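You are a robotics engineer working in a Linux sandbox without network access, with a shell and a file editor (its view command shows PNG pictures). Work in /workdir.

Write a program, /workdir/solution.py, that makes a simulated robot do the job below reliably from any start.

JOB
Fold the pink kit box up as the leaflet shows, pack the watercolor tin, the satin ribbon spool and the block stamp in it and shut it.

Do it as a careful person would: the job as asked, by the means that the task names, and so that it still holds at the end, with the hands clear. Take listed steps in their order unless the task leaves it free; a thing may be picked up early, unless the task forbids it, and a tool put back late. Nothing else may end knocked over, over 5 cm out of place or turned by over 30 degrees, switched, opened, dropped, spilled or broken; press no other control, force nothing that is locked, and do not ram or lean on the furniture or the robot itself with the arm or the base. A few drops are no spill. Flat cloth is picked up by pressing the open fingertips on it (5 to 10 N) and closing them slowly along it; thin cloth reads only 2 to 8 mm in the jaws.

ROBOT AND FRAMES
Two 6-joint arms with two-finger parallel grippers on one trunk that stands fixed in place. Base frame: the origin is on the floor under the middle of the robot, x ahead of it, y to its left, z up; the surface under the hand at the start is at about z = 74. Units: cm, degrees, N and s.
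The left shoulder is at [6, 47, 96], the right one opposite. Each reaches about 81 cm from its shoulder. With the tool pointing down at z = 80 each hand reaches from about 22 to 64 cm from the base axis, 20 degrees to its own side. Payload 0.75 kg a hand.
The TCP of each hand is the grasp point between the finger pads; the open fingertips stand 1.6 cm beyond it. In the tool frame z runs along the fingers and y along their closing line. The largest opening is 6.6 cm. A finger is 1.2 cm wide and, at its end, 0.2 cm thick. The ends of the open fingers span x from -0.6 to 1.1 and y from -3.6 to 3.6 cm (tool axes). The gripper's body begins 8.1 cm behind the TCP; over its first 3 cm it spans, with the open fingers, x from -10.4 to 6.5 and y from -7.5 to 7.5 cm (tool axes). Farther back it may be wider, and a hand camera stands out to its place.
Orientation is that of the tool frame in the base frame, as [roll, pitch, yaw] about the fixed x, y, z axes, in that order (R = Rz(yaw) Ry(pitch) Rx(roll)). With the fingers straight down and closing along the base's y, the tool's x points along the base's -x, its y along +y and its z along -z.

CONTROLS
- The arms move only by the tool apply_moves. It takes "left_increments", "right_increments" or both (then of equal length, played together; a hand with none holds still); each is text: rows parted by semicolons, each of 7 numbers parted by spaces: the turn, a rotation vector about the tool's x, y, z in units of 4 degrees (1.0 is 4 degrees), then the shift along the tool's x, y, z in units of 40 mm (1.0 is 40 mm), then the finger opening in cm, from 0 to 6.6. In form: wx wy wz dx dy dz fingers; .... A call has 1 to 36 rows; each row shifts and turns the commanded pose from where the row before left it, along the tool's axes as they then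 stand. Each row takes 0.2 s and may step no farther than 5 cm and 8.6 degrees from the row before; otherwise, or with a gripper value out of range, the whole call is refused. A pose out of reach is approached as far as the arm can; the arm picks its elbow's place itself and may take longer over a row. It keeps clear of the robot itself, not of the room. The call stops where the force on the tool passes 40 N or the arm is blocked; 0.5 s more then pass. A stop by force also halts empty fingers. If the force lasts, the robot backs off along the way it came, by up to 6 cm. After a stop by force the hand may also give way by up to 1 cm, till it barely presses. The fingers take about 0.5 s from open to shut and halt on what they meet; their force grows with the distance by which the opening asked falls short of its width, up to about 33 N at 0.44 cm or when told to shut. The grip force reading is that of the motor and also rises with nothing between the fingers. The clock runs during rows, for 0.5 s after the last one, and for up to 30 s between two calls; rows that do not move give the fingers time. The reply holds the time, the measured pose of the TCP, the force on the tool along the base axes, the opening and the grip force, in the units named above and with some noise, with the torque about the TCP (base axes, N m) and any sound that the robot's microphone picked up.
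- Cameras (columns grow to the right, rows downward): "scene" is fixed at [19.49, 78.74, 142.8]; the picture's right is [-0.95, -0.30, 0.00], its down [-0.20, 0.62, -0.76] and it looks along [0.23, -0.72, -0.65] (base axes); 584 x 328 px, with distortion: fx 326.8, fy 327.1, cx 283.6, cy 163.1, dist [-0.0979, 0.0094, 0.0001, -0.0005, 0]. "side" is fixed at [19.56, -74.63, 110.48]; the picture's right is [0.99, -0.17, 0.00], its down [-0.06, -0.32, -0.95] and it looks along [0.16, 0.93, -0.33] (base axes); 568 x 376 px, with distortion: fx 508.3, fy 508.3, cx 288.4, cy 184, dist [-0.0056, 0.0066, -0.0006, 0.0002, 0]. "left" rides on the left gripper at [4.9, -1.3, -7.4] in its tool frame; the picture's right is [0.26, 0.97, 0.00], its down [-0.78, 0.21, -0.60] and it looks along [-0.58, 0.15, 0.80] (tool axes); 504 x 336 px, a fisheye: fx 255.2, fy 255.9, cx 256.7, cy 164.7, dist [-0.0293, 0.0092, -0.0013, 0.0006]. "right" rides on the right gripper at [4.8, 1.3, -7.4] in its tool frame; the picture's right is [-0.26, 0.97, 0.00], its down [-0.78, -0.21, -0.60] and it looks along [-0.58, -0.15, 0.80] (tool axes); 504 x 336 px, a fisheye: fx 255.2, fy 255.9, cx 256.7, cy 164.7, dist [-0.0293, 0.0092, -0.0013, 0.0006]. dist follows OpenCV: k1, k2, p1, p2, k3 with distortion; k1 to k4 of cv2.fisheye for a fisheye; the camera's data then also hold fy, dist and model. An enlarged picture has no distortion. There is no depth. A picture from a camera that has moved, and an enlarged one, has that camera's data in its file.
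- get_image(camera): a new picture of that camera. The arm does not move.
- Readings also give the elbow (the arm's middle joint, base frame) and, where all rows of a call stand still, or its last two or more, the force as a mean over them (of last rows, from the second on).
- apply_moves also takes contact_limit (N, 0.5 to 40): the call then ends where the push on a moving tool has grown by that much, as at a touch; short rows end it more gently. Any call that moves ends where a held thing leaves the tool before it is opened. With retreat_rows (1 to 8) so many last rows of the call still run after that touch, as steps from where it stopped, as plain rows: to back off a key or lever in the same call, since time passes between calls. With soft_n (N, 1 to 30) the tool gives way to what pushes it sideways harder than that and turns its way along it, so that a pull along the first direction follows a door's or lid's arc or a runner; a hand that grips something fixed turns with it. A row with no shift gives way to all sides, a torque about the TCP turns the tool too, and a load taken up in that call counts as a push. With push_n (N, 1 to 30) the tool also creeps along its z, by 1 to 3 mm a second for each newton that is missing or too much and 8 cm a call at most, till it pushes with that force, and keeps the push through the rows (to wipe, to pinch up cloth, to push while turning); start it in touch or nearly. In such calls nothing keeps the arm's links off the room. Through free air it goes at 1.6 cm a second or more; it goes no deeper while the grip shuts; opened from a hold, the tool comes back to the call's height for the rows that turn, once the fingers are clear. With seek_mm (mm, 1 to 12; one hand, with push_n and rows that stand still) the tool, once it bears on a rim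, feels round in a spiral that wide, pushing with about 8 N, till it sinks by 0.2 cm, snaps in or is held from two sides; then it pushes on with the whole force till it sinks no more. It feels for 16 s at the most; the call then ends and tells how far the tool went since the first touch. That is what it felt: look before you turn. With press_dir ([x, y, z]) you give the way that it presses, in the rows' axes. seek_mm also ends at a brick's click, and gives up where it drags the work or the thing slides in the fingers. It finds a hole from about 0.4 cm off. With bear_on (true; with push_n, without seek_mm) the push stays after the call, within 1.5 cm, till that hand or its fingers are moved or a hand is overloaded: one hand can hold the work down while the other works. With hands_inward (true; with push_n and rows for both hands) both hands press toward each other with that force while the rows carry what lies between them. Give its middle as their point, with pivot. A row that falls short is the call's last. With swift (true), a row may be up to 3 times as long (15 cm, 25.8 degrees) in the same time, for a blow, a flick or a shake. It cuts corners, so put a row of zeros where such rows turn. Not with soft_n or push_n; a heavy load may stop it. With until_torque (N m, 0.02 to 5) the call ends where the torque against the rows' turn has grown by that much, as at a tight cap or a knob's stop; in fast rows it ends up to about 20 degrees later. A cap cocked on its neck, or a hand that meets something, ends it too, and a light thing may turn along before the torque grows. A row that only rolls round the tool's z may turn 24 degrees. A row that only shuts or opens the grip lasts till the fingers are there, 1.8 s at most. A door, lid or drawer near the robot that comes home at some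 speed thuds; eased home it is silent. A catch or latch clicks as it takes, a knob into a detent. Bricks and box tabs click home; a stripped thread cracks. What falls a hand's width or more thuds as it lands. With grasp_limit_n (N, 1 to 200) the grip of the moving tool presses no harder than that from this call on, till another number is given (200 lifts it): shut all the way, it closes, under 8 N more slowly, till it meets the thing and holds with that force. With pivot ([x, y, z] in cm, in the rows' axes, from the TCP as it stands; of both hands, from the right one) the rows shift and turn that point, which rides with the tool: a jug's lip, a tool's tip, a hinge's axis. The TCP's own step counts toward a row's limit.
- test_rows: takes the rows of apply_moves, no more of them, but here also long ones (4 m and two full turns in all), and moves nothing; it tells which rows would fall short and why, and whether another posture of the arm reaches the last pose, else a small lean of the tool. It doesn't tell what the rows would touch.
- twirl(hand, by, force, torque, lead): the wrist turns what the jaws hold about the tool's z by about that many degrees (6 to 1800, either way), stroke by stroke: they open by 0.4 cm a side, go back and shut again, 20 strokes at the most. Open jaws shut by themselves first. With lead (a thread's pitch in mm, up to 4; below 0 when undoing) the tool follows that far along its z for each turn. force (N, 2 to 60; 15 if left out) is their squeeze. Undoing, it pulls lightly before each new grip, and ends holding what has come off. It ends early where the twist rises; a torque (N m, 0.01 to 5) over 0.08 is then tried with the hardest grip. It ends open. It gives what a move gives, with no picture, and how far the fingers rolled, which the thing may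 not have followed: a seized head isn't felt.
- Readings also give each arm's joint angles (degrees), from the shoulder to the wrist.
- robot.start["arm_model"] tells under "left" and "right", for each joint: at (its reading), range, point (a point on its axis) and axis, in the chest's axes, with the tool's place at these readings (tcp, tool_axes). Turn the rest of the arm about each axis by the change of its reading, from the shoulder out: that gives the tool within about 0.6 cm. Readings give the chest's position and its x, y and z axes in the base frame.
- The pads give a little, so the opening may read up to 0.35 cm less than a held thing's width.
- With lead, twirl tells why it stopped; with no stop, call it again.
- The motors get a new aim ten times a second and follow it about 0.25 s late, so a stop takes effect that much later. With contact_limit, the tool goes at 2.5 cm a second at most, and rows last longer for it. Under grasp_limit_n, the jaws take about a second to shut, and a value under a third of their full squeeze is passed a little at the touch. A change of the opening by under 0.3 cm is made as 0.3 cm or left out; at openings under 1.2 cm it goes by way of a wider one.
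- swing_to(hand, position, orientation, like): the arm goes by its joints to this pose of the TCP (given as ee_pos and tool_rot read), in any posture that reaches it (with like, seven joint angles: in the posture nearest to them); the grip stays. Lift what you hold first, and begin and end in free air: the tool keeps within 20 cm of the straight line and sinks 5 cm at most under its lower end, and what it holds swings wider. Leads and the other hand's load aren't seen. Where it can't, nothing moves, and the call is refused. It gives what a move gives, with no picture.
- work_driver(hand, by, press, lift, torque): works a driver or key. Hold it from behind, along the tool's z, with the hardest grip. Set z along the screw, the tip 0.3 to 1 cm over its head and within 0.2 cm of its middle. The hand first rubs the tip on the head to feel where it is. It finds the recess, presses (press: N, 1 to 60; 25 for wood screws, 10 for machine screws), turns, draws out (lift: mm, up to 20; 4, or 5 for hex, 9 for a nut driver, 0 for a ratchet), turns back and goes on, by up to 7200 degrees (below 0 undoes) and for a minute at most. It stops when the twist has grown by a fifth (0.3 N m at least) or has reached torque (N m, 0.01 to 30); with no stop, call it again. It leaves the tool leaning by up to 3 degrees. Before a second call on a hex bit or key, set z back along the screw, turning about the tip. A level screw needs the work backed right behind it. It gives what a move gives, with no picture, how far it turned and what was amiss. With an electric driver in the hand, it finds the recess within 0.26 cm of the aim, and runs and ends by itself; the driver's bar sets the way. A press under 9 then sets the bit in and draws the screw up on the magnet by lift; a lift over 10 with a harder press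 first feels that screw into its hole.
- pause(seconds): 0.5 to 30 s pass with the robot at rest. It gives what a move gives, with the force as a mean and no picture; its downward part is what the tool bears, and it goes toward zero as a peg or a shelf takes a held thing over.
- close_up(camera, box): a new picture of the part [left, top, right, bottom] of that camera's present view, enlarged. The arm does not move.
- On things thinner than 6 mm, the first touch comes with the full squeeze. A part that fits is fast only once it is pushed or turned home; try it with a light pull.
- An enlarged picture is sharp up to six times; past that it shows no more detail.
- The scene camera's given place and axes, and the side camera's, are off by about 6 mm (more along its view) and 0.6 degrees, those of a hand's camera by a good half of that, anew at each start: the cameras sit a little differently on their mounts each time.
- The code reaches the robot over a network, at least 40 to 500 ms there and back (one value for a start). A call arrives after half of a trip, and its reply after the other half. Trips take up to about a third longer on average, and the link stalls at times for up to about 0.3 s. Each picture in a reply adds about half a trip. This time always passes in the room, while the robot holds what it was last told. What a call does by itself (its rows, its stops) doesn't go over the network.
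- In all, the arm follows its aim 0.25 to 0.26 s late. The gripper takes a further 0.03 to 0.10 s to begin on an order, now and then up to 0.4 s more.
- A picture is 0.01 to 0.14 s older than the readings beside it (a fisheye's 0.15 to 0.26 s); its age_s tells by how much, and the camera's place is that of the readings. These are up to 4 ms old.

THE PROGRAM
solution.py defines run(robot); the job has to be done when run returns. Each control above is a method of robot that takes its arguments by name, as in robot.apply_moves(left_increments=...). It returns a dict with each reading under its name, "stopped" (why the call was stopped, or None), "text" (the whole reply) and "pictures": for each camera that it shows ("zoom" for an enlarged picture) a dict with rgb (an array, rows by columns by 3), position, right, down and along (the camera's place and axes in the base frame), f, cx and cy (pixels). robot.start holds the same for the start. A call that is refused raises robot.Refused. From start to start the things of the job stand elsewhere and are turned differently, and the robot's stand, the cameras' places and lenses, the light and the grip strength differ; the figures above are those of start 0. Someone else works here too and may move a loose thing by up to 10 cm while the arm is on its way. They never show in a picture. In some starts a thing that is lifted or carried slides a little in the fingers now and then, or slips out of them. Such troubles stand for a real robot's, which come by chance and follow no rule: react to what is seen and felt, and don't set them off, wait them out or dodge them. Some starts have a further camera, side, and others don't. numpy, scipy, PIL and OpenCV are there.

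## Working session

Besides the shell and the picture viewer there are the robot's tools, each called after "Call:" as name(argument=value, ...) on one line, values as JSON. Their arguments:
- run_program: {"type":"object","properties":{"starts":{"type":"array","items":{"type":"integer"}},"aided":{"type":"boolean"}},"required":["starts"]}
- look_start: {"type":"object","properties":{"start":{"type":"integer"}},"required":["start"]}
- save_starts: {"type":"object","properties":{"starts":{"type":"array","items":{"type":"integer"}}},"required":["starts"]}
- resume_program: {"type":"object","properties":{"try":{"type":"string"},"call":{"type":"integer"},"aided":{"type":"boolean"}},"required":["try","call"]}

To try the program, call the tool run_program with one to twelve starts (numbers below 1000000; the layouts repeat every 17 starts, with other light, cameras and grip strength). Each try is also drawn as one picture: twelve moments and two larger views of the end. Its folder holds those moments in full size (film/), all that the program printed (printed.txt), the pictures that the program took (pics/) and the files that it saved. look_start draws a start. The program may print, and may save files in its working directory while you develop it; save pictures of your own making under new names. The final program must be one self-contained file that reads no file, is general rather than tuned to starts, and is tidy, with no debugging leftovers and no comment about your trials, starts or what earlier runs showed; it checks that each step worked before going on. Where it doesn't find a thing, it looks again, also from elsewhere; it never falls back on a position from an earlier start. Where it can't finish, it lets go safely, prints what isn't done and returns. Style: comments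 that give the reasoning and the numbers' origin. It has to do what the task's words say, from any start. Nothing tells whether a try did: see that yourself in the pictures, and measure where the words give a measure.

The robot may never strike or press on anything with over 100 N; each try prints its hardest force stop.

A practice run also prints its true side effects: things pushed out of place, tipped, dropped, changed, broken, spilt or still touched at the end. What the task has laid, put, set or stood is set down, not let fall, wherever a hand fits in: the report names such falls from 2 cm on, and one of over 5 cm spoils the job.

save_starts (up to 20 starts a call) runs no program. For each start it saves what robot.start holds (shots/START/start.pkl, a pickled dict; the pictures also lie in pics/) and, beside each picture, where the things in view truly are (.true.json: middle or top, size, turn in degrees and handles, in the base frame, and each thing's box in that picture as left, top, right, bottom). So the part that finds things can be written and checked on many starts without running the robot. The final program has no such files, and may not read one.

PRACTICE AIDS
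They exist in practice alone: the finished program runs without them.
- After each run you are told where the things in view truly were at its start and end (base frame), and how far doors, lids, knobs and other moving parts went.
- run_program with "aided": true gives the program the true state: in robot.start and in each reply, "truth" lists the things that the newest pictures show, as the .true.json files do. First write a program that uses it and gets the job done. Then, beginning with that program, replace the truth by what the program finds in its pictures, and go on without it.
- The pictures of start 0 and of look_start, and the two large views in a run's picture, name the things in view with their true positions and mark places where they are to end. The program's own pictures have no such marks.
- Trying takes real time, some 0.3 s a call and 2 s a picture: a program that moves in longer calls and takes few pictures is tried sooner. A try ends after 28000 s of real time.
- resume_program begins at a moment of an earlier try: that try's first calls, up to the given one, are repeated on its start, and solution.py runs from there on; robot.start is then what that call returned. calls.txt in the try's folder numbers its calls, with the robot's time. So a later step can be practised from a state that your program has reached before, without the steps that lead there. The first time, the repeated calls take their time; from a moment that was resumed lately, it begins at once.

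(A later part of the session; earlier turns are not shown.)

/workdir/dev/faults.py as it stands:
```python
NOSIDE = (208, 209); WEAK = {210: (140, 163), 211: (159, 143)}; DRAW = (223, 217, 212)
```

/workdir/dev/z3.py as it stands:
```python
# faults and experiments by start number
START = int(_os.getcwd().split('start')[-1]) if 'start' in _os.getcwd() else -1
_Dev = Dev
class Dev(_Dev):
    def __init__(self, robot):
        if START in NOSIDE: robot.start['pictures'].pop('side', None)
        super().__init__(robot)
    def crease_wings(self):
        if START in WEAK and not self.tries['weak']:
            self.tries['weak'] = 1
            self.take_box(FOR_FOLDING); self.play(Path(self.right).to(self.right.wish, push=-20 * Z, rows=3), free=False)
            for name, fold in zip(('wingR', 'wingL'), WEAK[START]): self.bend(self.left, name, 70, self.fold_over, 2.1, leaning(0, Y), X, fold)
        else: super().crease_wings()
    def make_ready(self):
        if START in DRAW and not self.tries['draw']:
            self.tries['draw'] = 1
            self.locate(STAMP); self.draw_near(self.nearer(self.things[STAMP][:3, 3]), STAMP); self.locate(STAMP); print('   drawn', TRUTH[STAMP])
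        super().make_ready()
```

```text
truly, parts that move: pink kit box left side turns from 90 (shut) to 0 (open) degrees: -0 at the start, -0 to 160 on the way, 90.9 at the end; pink kit box left back ear turns from 90 (shut) to 0 (open) degrees: 0 at the start, -74.5 to 154.4 on the way, 89.5 at the end; pink kit box left front ear turns from 90 (shut) to 0 (open) degrees: -0 at the start, -74.5 to 154.2 on the way, 89.6 at the end; pink kit box back wall turns from 90 (shut) to 0 (open) degrees: -0 at the start, -1.9 to 90.6 on the way, 88 at the end; pink kit box front wall turns from 90 (shut) to 0 (open) degrees: -0 at the start, -0.1 to 90.6 on the way, 89.6 at the end; pink kit box left lid wing turns from 90 (shut) to 0 (open) degrees: 0 at the start, 0 to 163.2 on the way, 96 at the end; pink kit box wall top turns from 90 (shut) to 0 (open) degrees: -0 at the start, -0 to 97.3 on the way, 91.6 at the end; pink kit box inner wall turns from 90 (shut) to 0 (open) degrees: -0 at the start, -0 to 110.6 on the way, 87.8 at the end

start 211: the program ran to its end; ended at 1106 s after 510 calls; force stops 0; side effects: none; picture: runs/097_start211/film.png
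truly, at the start (base frame, cm): pink kit box middle [41.5, 5.9, 74.1], turned 18.0 degrees; watercolor tin middle [62.1, -23.8, 74.8], turned 171.0 degrees; pink kit box inside top [41.4, 6.0, 74.3], turned 18.0 degrees; satin ribbon spool middle [41.2, -23.2, 74.8], turned 92.0 degrees; block stamp middle [38.3, -32.3, 74.8], turned -90.0 degrees; pink kit box left side middle [30.2, 2.2, 74.1], turned to -0.0 degrees (shut 90.0, open 0.0); pink kit box left front ear middle [33.4, -7.6, 74.1], turned to -0.0 degrees (shut 90.0, open 0.0); pink kit box left back ear middle [27.1, 12.0, 74.1], turned to 0.0 degrees (shut 90.0, open 0.0); pink kit box front wall middle [44.8, -4.4, 74.1], turned to -0.0 degrees (shut 90.0, open 0.0); pink kit box back wall middle [38.1, 16.2, 74.1], turned to -0.0 degrees (shut 90.0, open 0.0); pink kit box wall top middle [45.9, -7.8, 74.1], turned to -0.0 degrees (shut 90.0, open 0.0); pink kit box inner wall middle [47.0, -11.0, 74.1], turned to -0.0 degrees (shut 90.0, open 0.0); pink kit box left lid wing middle [24.8, 23.0, 74.1], turned to 0.0 degrees (shut 90.0, open 0.0); pink kit box lid middle [34.9, 25.9, 74.1], turned to 0.0 degrees (shut 90.0, open 0.0); pink kit box right side middle [52.7, 9.5, 74.1], turned to -0.0 degrees (shut 90.0, open 0.0); pink kit box right front ear middle [55.9, -0.3, 74.1], turned to -0.0 degrees (shut 90.0, open 0.0)
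truly, at the end (base frame, cm): pink kit box middle [39.1, -3.9, 74.1], turned 1.0 degrees; watercolor tin middle [36.4, -3.5, 75.1], turned -89.0 degrees; pink kit box inside top [39.1, -3.7, 74.3], turned 1.0 degrees; satin ribbon spool middle [41.7, -0.2, 75.1], turned -36.0 degrees; block stamp middle [42.3, -6.5, 75.1], turned -90.0 degrees; pink kit box wall top middle [39.2, -11.2, 80.4], turned to 92.0 degrees (shut 90.0, open 0.0); pink kit box left front ear middle [33.5, -11.3, 77.2], turned to 89.6 degrees (shut 90.0, open 0.0); pink kit box front wall middle [39.2, -11.5, 77.3], turned to 89.6 degrees (shut 90.0, open 0.0); pink kit box inner wall middle [39.2, -10.8, 77.3], turned to 87.3 degrees (shut 90.0, open 0.0); pink kit box lid flap middle [39.2, -10.4, 77.5], turned to 87.0 degrees (shut 90.0, open 0.0); pink kit box right front ear middle [44.8, -11.1, 77.2], turned to 89.6 degrees (shut 90.0, open 0.0); pink kit box lid middle [39.1, -3.1, 80.3], turned to 92.9 degrees (shut 90.0, open 0.0); pink kit box left lid wing middle [31.2, -3.5, 78.0], turned to 97.6 degrees (shut 90.0, open 0.0); pink kit box left side middle [30.5, -3.9, 77.3], turned to 91.2 degrees (shut 90.0, open 0.0); pink kit box right lid wing middle [46.9, -3.4, 78.0], turned to 99.7 degrees (shut 90.0, open 0.0); pink kit box right side middle [47.7, -3.8, 77.3], turned to 91.1 degrees (shut 90.0, open 0.0)
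truly, parts that move: pink kit box left side turns from 90 (shut) to 0 (open) degrees: -0 at the start, -0 to 160.1 on the way, 91.2 at the end; pink kit box left front ear turns from 90 (shut) to 0 (open) degrees: -0 at the start, -74.9 to 154.7 on the way, 89.6 at the end; pink kit box left back ear turns from 90 (shut) to 0 (open) degrees: 0 at the start, -73.9 to 153.3 on the way, 89.5 at the end; pink kit box front wall turns from 90 (shut) to 0 (open) degrees: -0 at the start, -0.1 to 90.4 on the way, 89.6 at the end; pink kit box back wall turns from 90 (shut) to 0 (open) degrees: -0 at the start, -1.9 to 90.7 on the way, 88.1 at the end; pink kit box wall top turns from 90 (shut) to 0 (open) degrees: -0 at the start, -0.1 to 97.4 on the way, 92 at the end; pink kit box inner wall turns from 90 (shut) to 0 (open) degrees: -0 at the start, -0 to 110.2 on the way, 87.3 at the end; pink kit box left lid wing turns from 90 (shut) to 0 (open) degrees: 0 at the start, 0 to 164 on the way, 97.6 at the end

start 212: the program ran to its end; ended at 1100 s after 449 calls; force stops 0; side effects: none; picture: runs/097_start212/film.png
truly, at the start (base frame, cm): pink kit box middle [44.2, 10.5, 74.1], turned -7.0 degrees; watercolor tin middle [56.1, -33.9, 74.8], turned -48.0 degrees; pink kit box inside top [44.2, 10.7, 74.3], turned -7.0 degrees; satin ribbon spool middle [58.5, -19.9, 74.8], turned -115.0 degrees; block stamp middle [41.5, -21.3, 74.8], turned 42.0 degrees; pink kit box left side middle [32.4, 12.0, 74.1], turned to -0.0 degrees (shut 90.0, open 0.0); pink kit box left front ear middle [31.1, 1.9, 74.1], turned to -0.0 degrees (shut 90.0, open 0.0); pink kit box left back ear middle [33.8, 22.2, 74.1], turned to 0.0 degrees (shut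 90.0, open 0.0); pink kit box front wall middle [42.8, -0.2, 74.1], turned to -0.0 degrees (shut 90.0, open 0.0); pink kit box wall top middle [42.3, -3.7, 74.1], turned to -0.0 degrees (shut 90.0, open 0.0); pink kit box back wall middle [45.5, 21.3, 74.1], turned to -0.0 degrees (shut 90.0, open 0.0); pink kit box inner wall middle [41.9, -7.1, 74.1], turned to -0.0 degrees (shut 90.0, open 0.0); pink kit box right side middle [55.9, 9.0, 74.1], turned to -0.0 degrees (shut 90.0, open 0.0); pink kit box right front ear middle [54.5, -1.2, 74.1], turned to -0.0 degrees (shut 90.0, open 0.0); pink kit box left lid wing middle [36.4, 33.2, 74.1], turned to 0.0 degrees (shut 90.0, open 0.0); pink kit box right back ear middle [57.2, 19.2, 74.1], turned to 0.0 degrees (shut 90.0, open 0.0)
truly, at the end (base frame, cm): pink kit box middle [39.4, -3.3, 74.1], turned 1.0 degrees; watercolor tin middle [36.4, -2.9, 75.1], turned 91.0 degrees; pink kit box inside top [39.4, -3.2, 74.3], turned 1.0 degrees; satin ribbon spool middle [41.9, 0.4, 75.1], turned -45.0 degrees; block stamp middle [42.3, -6.1, 75.1], turned 90.0 degrees; pink kit box wall top middle [39.5, -10.7, 80.5], turned to 88.0 degrees (shut 90.0, open 0.0); pink kit box left front ear middle [33.8, -10.7, 77.3], turned to 89.6 degrees (shut 90.0, open 0.0); pink kit box front wall middle [39.5, -11.0, 77.3], turned to 89.6 degrees (shut 90.0, open 0.0); pink kit box lid flap middle [39.4, -9.8, 77.7], turned to 87.9 degrees (shut 90.0, open 0.0); pink kit box inner wall middle [39.5, -10.3, 77.4], turned to 91.3 degrees (shut 90.0, open 0.0); pink kit box right front ear middle [45.1, -10.6, 77.2], turned to 89.6 degrees (shut 90.0, open 0.0); pink kit box lid middle [39.4, -2.6, 80.4], turned to 92.0 degrees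 (shut 90.0, open 0.0); pink kit box left lid wing middle [31.4, -3.0, 78.1], turned to 95.7 degrees (shut 90.0, open 0.0); pink kit box left side middle [30.7, -3.4, 77.3], turned to 90.3 degrees (shut 90.0, open 0.0); pink kit box right lid wing middle [47.1, -2.9, 78.1], turned to 101.2 degrees (shut 90.0, open 0.0); pink kit box right side middle [48.0, -3.2, 77.3], turned to 91.1 degrees (shut 90.0, open 0.0)
truly, parts that move: pink kit box left side turns from 90 (shut) to 0 (open) degrees: -0 at the start, -0.1 to 160.1 on the way, 90.3 at the end; pink kit box left front ear turns from 90 (shut) to 0 (open) degrees: -0 at the start, -74.8 to 156.9 on the way, 89.6 at the end; pink kit box left back ear turns from 90 (shut) to 0 (open) degrees: 0 at the start, -72.3 to 150.5 on the way, 89.5 at the end; pink kit box front wall turns from 90 (shut) to 0 (open) degrees: -0 at the start, -0.1 to 90.4 on the way, 89.6 at the end; pink kit box wall top turns from 90 (shut) to 0 (open) degrees: -0 at the start, -0 to 97.1 on the way, 88 at the end; pink kit box back wall turns from 90 (shut) to 0 (open) degrees: -0 at the start, -1.9 to 90.4 on the way, 88 at the end; pink kit box inner wall turns from 90 (shut) to 0 (open) degrees: -0 at the start, -0 to 110.7 on the way, 91.3 at the end; pink kit box right side turns from 90 (shut) to 0 (open) degrees: -0 at the start, -0 to 160.5 on the way, 91.1 at the end

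start 213: the program ran to its end; ended at 994 s after 494 calls; force stops 0; side effects: none; picture: runs/097_start213/film.png
truly, at the start (base frame, cm): pink kit box middle [38.5, 2.1, 74.1], turned -38.0 degrees; watercolor tin middle [35.9, -26.5, 74.8], turned -33.0 degrees; pink kit box inside top [38.6, 2.2, 74.3], turned -38.0 degrees; satin ribbon spool middle [51.9, -19.0, 74.8], turned -34.0 degrees; block stamp middle [49.0, -33.2, 74.8], turned 159.0 degrees; pink kit box left front ear middle [22.9, 1.4, 74.1], turned to -0.0 degrees (shut 90.0, open 0.0); pink kit box front wall middle [31.8, -6.4, 74.1], turned to -0.0 degrees (shut 90.0, open 0.0); pink kit box left side middle [29.2, 9.5, 74.1], turned to -0.0 degrees (shut 90.0, open 0.0); pink kit box wall top middle [29.6, -9.1, 74.1], turned to -0.0 degrees (shut 90.0, open 0.0); pink kit box inner wall middle [27.4, -11.8, 74.1], turned to -0.0 degrees (shut 90.0, open 0.0); pink kit box left back ear middle [35.6, 17.5, 74.1], turned to 0.0 degrees (shut 90.0, open 0.0); pink kit box right front ear middle [41.3, -13.3, 74.1], turned to -0.0 degrees (shut 90.0, open 0.0); pink kit box back wall middle [45.2, 10.6, 74.1], turned to -0.0 degrees (shut 90.0, open 0.0); pink kit box right side middle [47.7, -5.2, 74.1], turned to -0.0 degrees (shut 90.0, open 0.0); pink kit box right back ear middle [54.1, 2.8, 74.1], turned to 0.0 degrees (shut 90.0, open 0.0); pink kit box left lid wing middle [43.6, 25.5, 74.1], turned to 0.0 degrees (shut 90.0, open 0.0)
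truly, at the end (base frame, cm): pink kit box middle [39.3, -3.5, 74.1], turned 1.0 degrees; watercolor tin middle [36.6, -3.4, 75.1], turned 91.0 degrees; pink kit box inside top [39.3, -3.3, 74.3], turned 1.0 degrees; satin ribbon spool middle [42.2, 0.0, 75.1], turned 39.0 degrees; block stamp middle [42.5, -6.5, 75.1], turned -89.0 degrees; pink kit box wall top middle [39.5, -10.8, 80.4], turned to 92.5 degrees (shut 90.0, open 0.0); pink kit box left front ear middle [33.8, -10.9, 77.3], turned to 89.6 degrees (shut 90.0, open 0.0); pink kit box front wall middle [39.5, -11.2, 77.3], turned to 89.6 degrees (shut 90.0, open 0.0); pink kit box inner wall middle [39.5, -10.4, 77.3], turned to 86.8 degrees (shut 90.0, open 0.0); pink kit box lid flap middle [39.4, -10.0, 77.6], turned to 87.3 degrees (shut 90.0, open 0.0); pink kit box right front ear middle [45.1, -10.7, 77.3], turned to 89.6 degrees (shut 90.0, open 0.0); pink kit box lid middle [39.3, -2.8, 80.4], turned to 92.5 degrees (shut 90.0, open 0.0); pink kit box left lid wing middle [31.3, -3.2, 78.0], turned to 95.3 degrees (shut 90.0, open 0.0); pink kit box left side middle [30.7, -3.6, 77.3], turned to 90.4 degrees (shut 90.0, open 0.0); pink kit box right lid wing middle [47.2, -3.0, 78.0], turned to 97.1 degrees (shut 90.0, open 0.0); pink kit box right side middle [47.9, -3.3, 77.3], turned to 90.4 degrees (shut 90.0, open 0.0)
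truly, parts that move: pink kit box left front ear turns from 90 (shut) to 0 (open) degrees: -0 at the start, -76.8 to 152.3 on the way, 89.6 at the end; pink kit box front wall turns from 90 (shut) to 0 (open) degrees: -0 at the start, -0.1 to 90.4 on the way, 89.6 at the end; pink kit box left side turns from 90 (shut) to 0 (open) degrees: -0 at the start, -0 to 160.7 on the way, 90.4 at the end; pink kit box wall top turns from 90 (shut) to 0 (open) degrees: -0 at the start, -0.1 to 97 on the way, 92.5 at the end; pink kit box inner wall turns from 90 (shut) to 0 (open) degrees: -0 at the start, -0 to 109.6 on the way, 86.8 at the end; pink kit box left back ear turns from 90 (shut) to 0 (open) degrees: 0 at the start, -74.7 to 151.4 on the way, 89.5 at the end; pink kit box right front ear turns from 90 (shut) to 0 (open) degrees: -0 at the start, -76.7 to 151.1 on the way, 89.6 at the end; pink kit box back wall turns from 90 (shut) to 0 (open) degrees: -0 at the start, -1.9 to 90.4 on the way, 88 at the end

start 214: the program ran to its end; ended at 918 s after 428 calls; force stops 0; side effects: none; picture: runs/097_start214/film.png
truly, at the start (base frame, cm): pink kit box middle [41.7, 11.7, 74.1], turned -2.0 degrees; watercolor tin middle [53.8, -24.9, 74.8], turned -170.0 degrees; pink kit box inside top [41.7, 11.9, 74.3], turned -2.0 degrees; satin ribbon spool middle [57.9, -10.7, 74.8], turned 66.0 degrees; block stamp middle [38.1, -21.1, 74.8], turned -156.0 degrees; pink kit box left side middle [29.9, 12.1, 74.1], turned to -0.0 degrees (shut 90.0, open 0.0); pink kit box left front ear middle [29.6, 1.8, 74.1], turned to -0.0 degrees (shut 90.0, open 0.0); pink kit box left back ear middle [30.2, 22.3, 74.1], turned to 0.0 degrees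 (shut 90.0, open 0.0); pink kit box front wall middle [41.4, 0.9, 74.1], turned to -0.0 degrees (shut 90.0, open 0.0); pink kit box back wall middle [42.0, 22.6, 74.1], turned to -0.0 degrees (shut 90.0, open 0.0); pink kit box wall top middle [41.3, -2.6, 74.1], turned to -0.0 degrees (shut 90.0, open 0.0); pink kit box inner wall middle [41.2, -6.0, 74.1], turned to -0.0 degrees (shut 90.0, open 0.0); pink kit box right side middle [53.5, 11.4, 74.1], turned to -0.0 degrees (shut 90.0, open 0.0); pink kit box right front ear middle [53.2, 1.1, 74.1], turned to -0.0 degrees (shut 90.0, open 0.0); pink kit box left lid wing middle [31.7, 33.5, 74.1], turned to 0.0 degrees (shut 90.0, open 0.0); pink kit box right back ear middle [53.8, 21.7, 74.1], turned to 0.0 degrees (shut 90.0, open 0.0)
truly, at the end (base frame, cm): pink kit box middle [38.9, -3.7, 74.1], turned 0.0 degrees; watercolor tin middle [36.2, -3.6, 75.1], turned -90.0 degrees; pink kit box inside top [38.9, -3.6, 74.3], turned 0.0 degrees; satin ribbon spool middle [41.3, -0.3, 75.1], turned 137.0 degrees; block stamp middle [41.7, -6.6, 75.1], turned -90.0 degrees; pink kit box wall top middle [39.0, -11.1, 80.5], turned to 86.7 degrees (shut 90.0, open 0.0); pink kit box left front ear middle [33.3, -11.1, 77.2], turned to 89.6 degrees (shut 90.0, open 0.0); pink kit box front wall middle [39.0, -11.4, 77.3], turned to 89.6 degrees (shut 90.0, open 0.0); pink kit box inner wall middle [39.0, -10.7, 77.4], turned to 92.6 degrees (shut 90.0, open 0.0); pink kit box lid flap middle [39.0, -10.2, 77.6], turned to 87.4 degrees (shut 90.0, open 0.0); pink kit box right front ear middle [44.6, -11.0, 77.3], turned to 89.6 degrees (shut 90.0, open 0.0); pink kit box lid middle [38.9, -3.0, 80.4], turned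 to 92.5 degrees (shut 90.0, open 0.0); pink kit box left lid wing middle [31.0, -3.4, 78.0], turned to 96.3 degrees (shut 90.0, open 0.0); pink kit box left side middle [30.3, -3.8, 77.3], turned to 91.2 degrees (shut 90.0, open 0.0); pink kit box right lid wing middle [46.8, -3.3, 78.0], turned to 97.4 degrees (shut 90.0, open 0.0); pink kit box right side middle [47.5, -3.7, 77.3], turned to 90.7 degrees (shut 90.0, open 0.0)
truly, parts that move: pink kit box left side turns from 90 (shut) to 0 (open) degrees: -0 at the start, -0.1 to 159.7 on the way, 91.2 at the end; pink kit box left front ear turns from 90 (shut) to 0 (open) degrees: -0 at the start, -73.6 to 153.5 on the way, 89.6 at the end; pink kit box left back ear turns from 90 (shut) to 0 (open) degrees: 0 at the start, -73.6 to 151.6 on the way, 89.5 at the end; pink kit box front wall turns from 90 (shut) to 0 (open) degrees: -0 at the start, -0.1 to 90.4 on the way, 89.6 at the end; pink kit box back wall turns from 90 (shut) to 0 (open) degrees: -0 at the start, -1.9 to 90.4 on the way, 88 at the end; pink kit box wall top turns from 90 (shut) to 0 (open) degrees: -0 at the start, -0 to 97.2 on the way, 86.7 at the end; pink kit box inner wall turns from 90 (shut) to 0 (open) degrees: -0 at the start, -0 to 110.7 on the way, 92.6 at the end; pink kit box right side turns from 90 (shut) to 0 (open) degrees: -0 at the start, -0 to 160.8 on the way, 90.7 at the end

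start 215: the program ran to its end; ended at 909 s after 422 calls; force stops 0; side effects: none; picture: runs/097_start215/film.png
truly, at the start (base frame, cm): pink kit box middle [42.3, 11.1, 74.1], turned -6.0 degrees; watercolor tin middle [38.5, -15.6, 74.8], turned 76.0 degrees; pink kit box inside top [42.3, 11.3, 74.3], turned -6.0 degrees; satin ribbon spool middle [63.9, -24.2, 74.8], turned -63.0 degrees; block stamp middle [53.9, -21.4, 74.8], turned 105.0 degrees; pink kit box inner wall middle [40.5, -6.6, 74.1], turned to -0.0 degrees (shut 90.0, open 0.0); pink kit box wall top middle [40.8, -3.1, 74.1], turned to -0.0 degrees (shut 90.0, open 0.0); pink kit box left side middle [30.5, 12.3, 74.1], turned to -0.0 degrees (shut 90.0, open 0.0); pink kit box front wall middle [41.2, 0.3, 74.1], turned to -0.0 degrees (shut 90.0, open 0.0); pink kit box left front ear middle [29.5, 2.1, 74.1], turned to -0.0 degrees (shut 90.0, open 0.0); pink kit box left back ear middle [31.6, 22.5, 74.1], turned to 0.0 degrees (shut 90.0, open 0.0); pink kit box right front ear middle [53.0, -0.3, 74.1], turned to -0.0 degrees (shut 90.0, open 0.0); pink kit box back wall middle [43.4, 21.9, 74.1], turned to -0.0 degrees (shut 90.0, open 0.0); pink kit box right side middle [54.0, 9.9, 74.1], turned to -0.0 degrees (shut 90.0, open 0.0); pink kit box left lid wing middle [33.9, 33.5, 74.1], turned to 0.0 degrees (shut 90.0, open 0.0); pink kit box lid middle [44.4, 32.1, 74.1], turned to 0.0 degrees (shut 90.0, open 0.0)
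truly, at the end (base frame, cm): pink kit box middle [39.3, -3.4, 74.1], turned 1.0 degrees; watercolor tin middle [36.4, -3.2, 75.1], turned 90.0 degrees; pink kit box inside top [39.3, -3.2, 74.3], turned 1.0 degrees; satin ribbon spool middle [42.1, 0.1, 75.1], turned 28.0 degrees; block stamp middle [42.1, -6.3, 75.1], turned 91.0 degrees; pink kit box wall top middle [39.5, -10.7, 80.5], turned to 84.2 degrees (shut 90.0, open 0.0); pink kit box left front ear middle [33.8, -10.8, 77.3], turned to 89.6 degrees (shut 90.0, open 0.0); pink kit box front wall middle [39.5, -11.1, 77.3], turned to 89.6 degrees (shut 90.0, open 0.0); pink kit box lid flap middle [39.4, -9.9, 77.7], turned to 87.8 degrees (shut 90.0, open 0.0); pink kit box inner wall middle [39.4, -10.4, 77.4], turned to 95.1 degrees (shut 90.0, open 0.0); pink kit box right front ear middle [45.1, -10.6, 77.2], turned to 89.6 degrees (shut 90.0, open 0.0); pink kit box lid middle [39.3, -2.7, 80.4], turned to 92.0 degrees (shut 90.0, open 0.0); pink kit box left lid wing middle [31.4, -3.1, 78.1], turned to 96.0 degrees (shut 90.0, open 0.0); pink kit box left side middle [30.7, -3.5, 77.3], turned to 90.5 degrees (shut 90.0, open 0.0); pink kit box right lid wing middle [47.2, -2.9, 78.1], turned to 98.7 degrees (shut 90.0, open 0.0); pink kit box right side middle [47.9, -3.3, 77.3], turned to 91.1 degrees (shut 90.0, open 0.0)
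truly, parts that move: pink kit box inner wall turns from 90 (shut) to 0 (open) degrees: -0 at the start, -0 to 109.9 on the way, 95.1 at the end; pink kit box wall top turns from 90 (shut) to 0 (open) degrees: -0 at the start, -0 to 97.1 on the way, 84.2 at the end; pink kit box left side turns from 90 (shut) to 0 (open) degrees: -0 at the start, -0.1 to 159.8 on the way, 90.5 at the end; pink kit box front wall turns from 90 (shut) to 0 (open) degrees: -0 at the start, -0.1 to 90.4 on the way, 89.6 at the end; pink kit box left front ear turns from 90 (shut) to 0 (open) degrees: -0 at the start, -73.9 to 152.2 on the way, 89.6 at the end; pink kit box left back ear turns from 90 (shut) to 0 (open) degrees: 0 at the start, -73.9 to 150.8 on the way, 89.5 at the end; pink kit box right front ear turns from 90 (shut) to 0 (open) degrees: -0 at the start, -77 to 153.5 on the way, 89.6 at the end; pink kit box back wall turns from 90 (shut) to 0 (open) degrees: -0 at the start, -1.9 to 90.4 on the way, 88 at the end

start 216: the program ran to its end; ended at 1190 s after 479 calls; force stops 0; side effects: none; picture: runs/097_start216/film.png
truly, at the start (base frame, cm): pink kit box middle [39.3, 3.6, 74.1], turned 22.0 degrees; watercolor tin middle [32.8, -27.0, 74.8], turned -84.0 degrees; pink kit box inside top [39.2, 3.8, 74.3], turned 22.0 degrees; satin ribbon spool middle [48.8, -31.2, 74.8], turned -88.0 degrees; block stamp middle [56.1, -22.3, 74.8], turned -140.0 degrees; pink kit box left side middle [28.3, -0.9, 74.1], turned to -0.0 degrees (shut 90.0, open 0.0); pink kit box back wall middle [35.1, 13.6, 74.1], turned to -0.0 degrees (shut 90.0, open 0.0); pink kit box front wall middle [43.4, -6.4, 74.1], turned to -0.0 degrees (shut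 90.0, open 0.0); pink kit box left back ear middle [24.4, 8.6, 74.1], turned to 0.0 degrees (shut 90.0, open 0.0); pink kit box left front ear middle [32.3, -10.4, 74.1], turned to -0.0 degrees (shut 90.0, open 0.0); pink kit box inner wall middle [46.0, -12.8, 74.1], turned to -0.0 degrees (shut 90.0, open 0.0); pink kit box wall top middle [44.7, -9.6, 74.1], turned to -0.0 degrees (shut 90.0, open 0.0); pink kit box right side middle [50.2, 8.1, 74.1], turned to -0.0 degrees (shut 90.0, open 0.0); pink kit box right back ear middle [46.3, 17.6, 74.1], turned to 0.0 degrees (shut 90.0, open 0.0); pink kit box right front ear middle [54.1, -1.4, 74.1], turned to -0.0 degrees (shut 90.0, open 0.0); pink kit box lid middle [31.2, 23.1, 74.1], turned to -0.0 degrees (shut 90.0, open 0.0)
truly, at the end (base frame, cm): pink kit box middle [38.9, -3.6, 74.1], turned 1.0 degrees; watercolor tin middle [36.1, -3.5, 75.1], turned -89.0 degrees; pink kit box inside top [38.9, -3.4, 74.3], turned 1.0 degrees; satin ribbon spool middle [41.8, -0.1, 75.1], turned -16.0 degrees; block stamp middle [42.0, -6.1, 75.1], turned -89.0 degrees; pink kit box wall top middle [39.1, -10.9, 80.5], turned to 85.4 degrees (shut 90.0, open 0.0); pink kit box left front ear middle [33.4, -11.0, 77.3], turned to 89.6 degrees (shut 90.0, open 0.0); pink kit box front wall middle [39.1, -11.3, 77.3], turned to 89.6 degrees (shut 90.0, open 0.0); pink kit box inner wall middle [39.1, -10.6, 77.4], turned to 94.0 degrees (shut 90.0, open 0.0); pink kit box lid flap middle [39.1, -10.1, 77.2], turned to 85.6 degrees (shut 90.0, open 0.0); pink kit box right front ear middle [44.7, -10.8, 77.2], turned to 89.6 degrees (shut 90.0, open 0.0); pink kit box lid middle [38.9, -2.9, 80.1], turned to 94.3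 degrees (shut 90.0, open 0.0); pink kit box left side middle [30.3, -3.8, 77.3], turned to 90.7 degrees (shut 90.0, open 0.0); pink kit box left lid wing middle [30.9, -3.3, 77.8], turned to 95.0 degrees (shut 90.0, open 0.0); pink kit box right lid wing middle [46.8, -3.0, 77.8], turned to 97.2 degrees (shut 90.0, open 0.0); pink kit box right side middle [47.5, -3.4, 77.3], turned to 91.0 degrees (shut 90.0, open 0.0)
truly, parts that move: pink kit box left side turns from 90 (shut) to 0 (open) degrees: -0 at the start, -0 to 160.2 on the way, 90.7 at the end; pink kit box back wall turns from 90 (shut) to 0 (open) degrees: -0 at the start, -2 to 90.4 on the way, 88.1 at the end; pink kit box front wall turns from 90 (shut) to 0 (open) degrees: -0 at the start, -0.1 to 90.5 on the way, 89.6 at the end; pink kit box left back ear turns from 90 (shut) to 0 (open) degrees: 0 at the start, -74.7 to 149.8 on the way, 89.5 at the end; pink kit box left front ear turns from 90 (shut) to 0 (open) degrees: -0 at the start, -75 to 151.2 on the way, 89.6 at the end; pink kit box inner wall turns from 90 (shut) to 0 (open) degrees: -0 at the start, -0 to 109.4 on the way, 94 at the end; pink kit box wall top turns from 90 (shut) to 0 (open) degrees: -0 at the start, -0 to 96.9 on the way, 85.4 at the end; pink kit box right side turns from 90 (shut) to 0 (open) degrees: -0 at the start, -0 to 160.4 on the way, 91 at the end

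start 217: the program ran to its end; ended at 489 s after 287 calls; force stops 0; side effects: kit tin on the floor; kit tin was dropped, not set down; watercolor tin was let fall 68 cm into its place; picture: runs/097_start217/film.png
truly, at the start (base frame, cm): pink kit box middle [44.8, 33.3, 74.1], turned 11.0 degrees; watercolor tin middle [46.3, 6.8, 74.8], turned -20.0 degrees; pink kit box inside top [44.8, 33.5, 74.3], turned 11.0 degrees; satin ribbon spool middle [40.3, -7.1, 74.8], turned 91.0 degrees; block stamp middle [64.2, 12.4, 74.8], turned -129.0 degrees; pink kit box left side middle [33.2, 31.1, 74.1], turned to -0.0 degrees (shut 90.0, open 0.0); pink kit box left back ear middle [31.3, 41.2, 74.1], turned to 0.0 degrees (shut 90.0, open 0.0); pink kit box left front ear middle [35.1, 21.0, 74.1], turned to -0.0 degrees (shut 90.0, open 0.0); pink kit box back wall middle [42.8, 43.9, 74.1], turned to -0.0 degrees (shut 90.0, open 0.0); pink kit box front wall middle [46.8, 22.6, 74.1], turned to -0.0 degrees (shut 90.0, open 0.0); pink kit box left lid wing middle [30.4, 52.4, 74.1], turned to 0.0 degrees (shut 90.0, open 0.0); pink kit box inner wall middle [48.1, 15.8, 74.1], turned to -0.0 degrees (shut 90.0, open 0.0); pink kit box wall top middle [47.5, 19.2, 74.1], turned to -0.0 degrees (shut 90.0, open 0.0); pink kit box lid middle [40.9, 54.0, 74.1], turned to 0.0 degrees (shut 90.0, open 0.0); pink kit box right side middle [56.4, 35.5, 74.1], turned to -0.0 degrees (shut 90.0, open 0.0); pink kit box right back ear middle [54.5, 45.6, 74.1], turned to 0.0 degrees (shut 90.0, open 0.0)
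truly, at the end (base frame, cm): 
truly, parts that move: pink kit box left side turns from 90 (shut) to 0 (open) degrees: -0 at the start, -0 to -0 on the way, -0 at the end; pink kit box left back ear turns from 90 (shut) to 0 (open) degrees: 0 at the start, 0 to 0 on the way, 0 at the end; pink kit box left front ear turns from 90 (shut) to 0 (open) degrees: -0 at the start, -0 to -0 on the way, 0 at the end; pink kit box back wall turns from 90 (shut) to 0 (open) degrees: -0 at the start, -0 to -0 on the way, 0 at the end; pink kit box front wall turns from 90 (shut) to 0 (open) degrees: -0 at the start, -0 to -0 on the way, -0 at the end; pink kit box left lid wing turns from 90 (shut) to 0 (open) degrees: 0 at the start, 0 to 0 on the way, 0 at the end; pink kit box inner wall turns from 90 (shut) to 0 (open) degrees: -0 at the start, -0 to -0 on the way, 0 at the end; pink kit box wall top turns from 90 (shut) to 0 (open) degrees: -0 at the start, -0 to -0 on the way, -0 at the end

start 220: the program ran to its end; ended at 927 s after 404 calls; force stops 0; side effects: none; picture: runs/097_start220/film.png
truly, at the start (base frame, cm): pink kit box middle [42.6, 11.2, 74.1], turned 21.0 degrees; watercolor tin middle [67.1, -13.6, 74.8], turned -52.0 degrees; pink kit box inside top [42.5, 11.4, 74.3], turned 21.0 degrees; satin ribbon spool middle [62.8, -27.3, 74.8], turned -5.0 degrees; block stamp middle [51.7, -21.3, 74.8], turned 140.0 degrees; pink kit box left side middle [31.6, 7.0, 74.1], turned to -0.0 degrees (shut 90.0, open 0.0); pink kit box left back ear middle [27.9, 16.6, 74.1], turned to 0.0 degrees (shut 90.0, open 0.0); pink kit box back wall middle [38.7, 21.3, 74.1], turned to -0.0 degrees (shut 90.0, open 0.0); pink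 kit box left front ear middle [35.3, -2.6, 74.1], turned to -0.0 degrees (shut 90.0, open 0.0); pink kit box front wall middle [46.5, 1.1, 74.1], turned to -0.0 degrees (shut 90.0, open 0.0); pink kit box wall top middle [47.7, -2.1, 74.1], turned to -0.0 degrees (shut 90.0, open 0.0); pink kit box left lid wing middle [25.0, 27.5, 74.1], turned to 0.0 degrees (shut 90.0, open 0.0); pink kit box right side middle [53.6, 15.5, 74.1], turned to -0.0 degrees (shut 90.0, open 0.0); pink kit box lid middle [35.0, 30.9, 74.1], turned to -0.0 degrees (shut 90.0, open 0.0); pink kit box inner wall middle [49.0, -5.4, 74.1], turned to -0.0 degrees (shut 90.0, open 0.0); pink kit box right back ear middle [49.9, 25.0, 74.1], turned to 0.0 degrees (shut 90.0, open 0.0)
truly, at the end (base frame, cm): pink kit box middle [39.5, -3.4, 74.1], turned 1.0 degrees; watercolor tin middle [37.0, -3.2, 75.1], turned 91.0 degrees; pink kit box inside top [39.5, -3.2, 74.3], turned 1.0 degrees; satin ribbon spool middle [42.4, 0.5, 75.1], turned 66.0 degrees; block stamp middle [42.9, -6.3, 75.1], turned -89.0 degrees; pink kit box wall top middle [39.7, -10.7, 80.5], turned to 84.7 degrees (shut 90.0, open 0.0); pink kit box left front ear middle [34.1, -10.8, 77.2], turned to 89.6 degrees (shut 90.0, open 0.0); pink kit box front wall middle [39.7, -11.0, 77.3], turned to 89.6 degrees (shut 90.0, open 0.0); pink kit box inner wall middle [39.7, -10.3, 77.4], turned to 94.6 degrees (shut 90.0, open 0.0); pink kit box lid flap middle [39.7, -9.9, 77.7], turned to 87.7 degrees (shut 90.0, open 0.0); pink kit box right front ear middle [45.4, -10.6, 77.3], turned to 89.6 degrees (shut 90.0, open 0.0); pink kit box lid middle [39.5, -2.7, 80.4], turned to 92.2 degrees (shut 90.0, open 0.0);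 pink kit box left lid wing middle [31.5, -3.2, 78.0], turned to 95.3 degrees (shut 90.0, open 0.0); pink kit box left side middle [30.9, -3.6, 77.3], turned to 91.0 degrees (shut 90.0, open 0.0); pink kit box right lid wing middle [47.5, -2.8, 78.0], turned to 96.5 degrees (shut 90.0, open 0.0); pink kit box right side middle [48.2, -3.2, 77.3], turned to 90.4 degrees (shut 90.0, open 0.0)
truly, parts that move: pink kit box left side turns from 90 (shut) to 0 (open) degrees: -0 at the start, -0.1 to 160 on the way, 91 at the end; pink kit box left back ear turns from 90 (shut) to 0 (open) degrees: 0 at the start, -74.4 to 152.9 on the way, 89.5 at the end; pink kit box back wall turns from 90 (shut) to 0 (open) degrees: -0 at the start, -1.9 to 90.4 on the way, 88 at the end; pink kit box left front ear turns from 90 (shut) to 0 (open) degrees: -0 at the start, -74.5 to 151.4 on the way, 89.6 at the end; pink kit box front wall turns from 90 (shut) to 0 (open) degrees: -0 at the start, -0.1 to 90.4 on the way, 89.6 at the end; pink kit box wall top turns from 90 (shut) to 0 (open) degrees: -0 at the start, -0 to 97.1 on the way, 84.7 at the end; pink kit box left lid wing turns from 90 (shut) to 0 (open) degrees: 0 at the start, 0 to 161.4 on the way, 95.3 at the end; pink kit box right side turns from 90 (shut) to 0 (open) degrees: -0 at the start, -0 to 160.7 on the way, 90.4 at the end

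start 223: the program ran to its end; ended at 454 s after 256 calls; force stops 0; side effects: none; picture: runs/097_start223/film.png
truly, at the start (base frame, cm): pink kit box middle [40.9, 20.8, 74.1], turned 12.0 degrees; watercolor tin middle [52.5, -16.2, 74.8], turned -168.0 degrees; pink kit box inside top [40.9, 21.0, 74.3], turned 12.0 degrees; satin ribbon spool middle [45.8, -6.5, 74.8], turned 116.0 degrees; block stamp middle [63.5, 11.0, 74.8], turned -95.0 degrees; pink kit box back wall middle [38.8, 31.4, 74.1], turned to -0.0 degrees (shut 90.0, open 0.0); pink kit box right back ear middle [50.4, 33.2, 74.1], turned to 0.0 degrees (shut 90.0, open 0.0); pink kit box right side middle [52.5, 23.2, 74.1], turned to -0.0 degrees (shut 90.0, open 0.0); pink kit box lid middle [36.7, 41.5, 74.1], turned to -0.0 degrees (shut 90.0, open 0.0); pink kit box right lid wing middle [47.0, 44.0, 74.1], turned to 0.0 degrees (shut 90.0, open 0.0); pink kit box left back ear middle [27.3, 28.5, 74.1], turned to 0.0 degrees (shut 90.0, open 0.0); pink kit box left side middle [29.3, 18.4, 74.1], turned to -0.0 degrees (shut 90.0, open 0.0); pink kit box front wall middle [43.1, 10.2, 74.1], turned to -0.0 degrees (shut 90.0, open 0.0); pink kit box right front ear middle [54.5, 13.1, 74.1], turned to -0.0 degrees (shut 90.0, open 0.0); pink kit box inner wall middle [44.5, 3.4, 74.1], turned to -0.0 degrees (shut 90.0, open 0.0); pink kit box left front ear middle [31.4, 8.4, 74.1], turned to -0.0 degrees (shut 90.0, open 0.0)
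truly, at the end (base frame, cm): pink kit box middle [40.9, 20.8, 74.1], turned 12.0 degrees; watercolor tin middle [52.5, -16.2, 74.8], turned -168.0 degrees; pink kit box inside top [40.9, 21.0, 74.3], turned 12.0 degrees; satin ribbon spool middle [45.8, -6.5, 74.8], turned 116.0 degrees; block stamp middle [60.4, 13.6, 75.8], turned -106.0 degrees; pink kit box back wall middle [38.8, 31.4, 74.1], turned to -0.0 degrees (shut 90.0, open 0.0); pink kit box left back ear middle [27.3, 28.5, 74.1], turned to 0.0 degrees (shut 90.0, open 0.0); pink kit box left side middle [29.3, 18.4, 74.1], turned to -0.0 degrees (shut 90.0, open 0.0); pink kit box left lid wing middle [26.3, 39.7, 74.1], turned to 0.0 degrees (shut 90.0, open 0.0); pink kit box lid middle [36.7, 41.5, 74.1], turned to -0.0 degrees (shut 90.0, open 0.0); pink kit box right back ear middle [50.4, 33.2, 74.1], turned to 0.0 degrees (shut 90.0, open 0.0); pink kit box right lid wing middle [47.0, 44.0, 74.1], turned to 0.0 degrees (shut 90.0, open 0.0); pink kit box right side middle [52.5, 23.2, 74.1], turned to -0.0 degrees (shut 90.0, open 0.0); pink kit box left front ear middle [31.4, 8.4, 74.1], turned to -0.0 degrees (shut 90.0, open 0.0); pink kit box front wall middle [43.1, 10.2, 74.1], turned to -0.0 degrees (shut 90.0, open 0.0); pink kit box lid flap middle [34.7, 51.1, 74.1], turned to -0.0 degrees (shut 90.0, open 0.0)
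truly, parts that move: pink kit box back wall turns from 90 (shut) to 0 (open) degrees: -0 at the start, -0 to -0 on the way, -0 at the end; pink kit box right back ear turns from 90 (shut) to 0 (open) degrees: 0 at the start, 0 to 0 on the way, 0 at the end; pink kit box right side turns from 90 (shut) to 0 (open) degrees: -0 at the start, -0 to -0 on the way, -0 at the end; pink kit box lid turns from 90 (shut) to 0 (open) degrees: -0 at the start, -0 to -0 on the way, -0 at the end; pink kit box right lid wing turns from 90 (shut) to 0 (open) degrees: 0 at the start, 0 to 0 on the way, 0 at the end; pink kit box left back ear turns from 90 (shut) to 0 (open) degrees: 0 at the start, 0 to 0 on the way, 0 at the end; pink kit box left side turns from 90 (shut) to 0 (open) degrees: -0 at the start, -0 to -0 on the way, -0 at the end; pink kit box front wall turns from 90 (shut) to 0 (open) degrees: -0 at the start, -0 to -0 on the way, -0 at the end
```

```bash
cd /workdir; cat runs/097_start217/log.txt | cut -c1-220 | head -50; echo; cat runs/097_start223/log.txt | cut -c1-220 | head -12; grep -h -E "draw" runs/097_start212/log.txt; grep -E "measured|\. lid lid|Trouble" runs/097_start2{08,09,10,11,12,13,14,15,16,20}/log.txt | cut -c1-150 | sed 's/runs.097_start//; s/box \[.*tilt 0//'
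```

```text
MARK look_round call 49 t=76.3 box [44.8, 33.3, 74.1] 11.0 tilt 0 
   draw left stamp [64.5  12.35] -> [53.32 18.98] ([61.9, 13.7, 74.8], -129.0)
   drawn {'name': 'block stamp', 'centre': [61.9, 13.7, 74.8], 'size': [5.5, 3.6, 1.7], 'yaw': -129.0, 'tilt': 0, 'foot_top_z': [74.0, 75.7]}
   move right spool [40.4 -7. ] lean 0 -> [ 47. -24.] -30 ([46.6, -24.2, 74.8], 61.0, 0) True
   move left r tin [46.43  7.09] lean 0 -> [35. -2.] -60 ([34.7, -2.2, 74.8], -60.0, 0) True
   [105] heard: thud
   move right r tin [34.76 -1.99] lean 0 -> [ 47. -32.] 0 ([46.5, -32.2, 74.8], -180.0, 0) True
   spot[107] r tin 0.00 None [46.5, -32.2, 74.8]
Trouble: the watercolor tin is not to be found
   TROUBLE at call 140 box [42.7, 34.2, 74.2] 6.0 tilt 0 
   left tip [-12.57  -1.88  19.31] gap 6.59 F [ 0.9 -0.2  0.3] q [ 27.  -5. 118.  11.  65. -43.]
   right tip [-18.44 -65.1   18.63] gap 6.59 F [ 2.4 -0.4  4.4] q [ 23.   3. 109.  -3.  69. -40.]
Trouble: the watercolor tin is not to be found
   TROUBLE at call 186 box [42.7, 34.2, 74.2] 6.0 tilt 0 
   left tip [-10.41  -4.29  18.24] gap 6.59 F [-0.4  0.6  0.2] q [ 28.  -3. 117.  11.  65. -43.]
   right tip [-10.76 -67.64  18.78] gap 6.59 F [0.8 1.  4.3] q [ 23.   4. 108.  -3.  69. -40.]
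Trouble: the watercolor tin is not to be found
   TROUBLE at call 232 box [42.7, 34.2, 74.2] 6.0 tilt 0 
   left tip [-10.52  -4.2   18.55] gap 6.59 F [-0.7  0.1  0.8] q [ 28.  -3. 117.  11.  65. -43.]
   right tip [-10.86 -67.76  18.88] gap 6.59 F [1.  0.8 4.6] q [ 23.   3. 109.  -3.  69. -40.]
Trouble: the watercolor tin is not to be found
   TROUBLE at call 278 box [42.7, 34.2, 74.2] 6.0 tilt 0 
   left tip [-10.6   -4.06  18.27] gap 6.59 F [-1.2  0.   0.6] q [ 27.  -3. 118.  11.  65. -43.]
   right tip [-11.27 -67.81  18.57] gap 6.59 F [0.7 0.5 4.8] q [ 23.   3. 110.  -3.  68. -40.]
GAVE UP make_ready box [42.7, 34.2, 74.2] 6.0 tilt 0 

   see[5] 0.98 [40.9, 20.8] 12.0 err [ 0.02 -0.39 -0.43]   
MARK look_round call 49 t=90.8 box [40.9, 20.8, 74.1] 12.0 tilt 0 
   draw left stamp [63.28 10.9 ] -> [57.22 22.4 ] ([60.4, 13.6, 75.8], -106.0)
   spot[59] stamp 0.45 [ 8.52 13.16 29.  ] [60.4, 13.6, 75.8]
Trouble: the block stamp is not to be found
   TROUBLE at call 93 box [40.9, 20.8, 74.1] 12.0 tilt 0 
   left tip [-6.24  9.97 19.17] gap 6.59 F [ 1.6 -0.3 -0.8] q [ 28.  -6. 118.  10.  63. -41.]
   right tip [-13.08 -53.25  18.71] gap 6.59 F [1.1 0.6 5. ] q [ 22.   4. 108.  -2.  69. -43.]
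   spot[131] stamp 0.50 [-6.   -5.53 19.  ] [60.4, 13.6, 75.8]
Trouble: the block stamp is not to be found
   TROUBLE at call 143 box [40.9, 20.8, 74.1] 12.0 tilt 0 
   left tip [-6.05  9.87 19.03] gap 6.59 F [ 5.3 -2.8 -1.7] q [ 28.  -5. 118.  11.  63. -42.]
   draw right stamp [ 41.37 -21.4 ] -> [ 38.12 -23.75] ([38.7, -23.3, 74.8], 42.0)
   drawn {'name': 'block stamp', 'centre': [38.7, -23.3, 74.8], 'size': [5.5, 3.6, 1.7], 'yaw': 42.0, 'tilt': 0, 'foot_top_z': [74.0, 75.7]}
208/log.txt:   . measured wings 98.14503070612997 98.35115144973548  
208/log.txt:   . lid lid 1.030126284672048  backearL=90.0 backearR=90.0 front=90.4 rim=91.2 inner=88.2 
209/log.txt:   . measured wings 94.88695569742521 93.69322934033549  
209/log.txt:   . lid lid 0.7390523320946282  backearL=90.0 backearR=90.0 front=90.4 back=90.4 lid=55.8
210/log.txt:Trouble: the blank does not slide to its place
210/log.txt:   . lid lid 2.1970163251480685  backearL=93.4 backearR=93.2 front=90.4 back=90.5 lid=36.9
210/log.txt:   . measured wings 98.58120129513914 97.62518918436251  
210/log.txt:Trouble: a wing has landed on its side wall
210/log.txt:   . lid lid 0.7160660892353776  backearL=90.0 backearR=90.0 back=90.4 lid=56.2
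211/log.txt:   . lid lid 2.1817507237334337  backearL=95.3 backearR=95.4 front=90.4 rim=90.6 inner=88.
211/log.txt:   . measured wings 100.23101655491746 97.73270254135183  
211/log.txt:Trouble: a wing has landed on its side wall
211/log.txt:   . lid lid 0.32356592993874045  backearL=90.0 backearR=90.0 front=90.4 back=90.4 lid=60.0
212/log.txt:   . measured wings 102.059028150946 97.08394206574361  
212/log.txt:   . lid lid 0.9452554627778433  backearL=90.1 backearR=90.0 front=90.3 back=90.4 lid=54.5
213/log.txt:   . measured wings 98.88410876484909 96.44743366257902  
213/log.txt:   . lid lid 1.0087585949690077  backearL=90.1 backearR=90.1 front=90.4 back=90.4 lid=55.1
214/log.txt:   . measured wings 98.89519236218817 97.18798941737866  
214/log.txt:   . lid lid 0.9651425956243916  backearL=90.0 backearR=90.0 front=90.4 rim=86.6 inner=92.7
215/log.txt:   . measured wings 99.60142733600446 97.17087115248103  
215/log.txt:   . lid lid 0.921145160075104  backearL=90.0 backearR=90.0 front=90.4 back=90.4 lid=56.1
216/log.txt:Trouble: the right hand cannot reach [40.5 -8.2 77.7]
216/log.txt:   . measured wings 97.42148474808907 96.27726554841695  
216/log.txt:   . lid lid 0.8201677447555652  backearL=90.0 backearR=90.0 front=90.4 back=90.4 lid=56.5
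220/log.txt:   . measured wings 97.72741119438619 96.19044093152445  
220/log.txt:   . lid lid 1.070636634374754  backearL=90.0 backearR=90.0 back=90.4 lid=52.5
```

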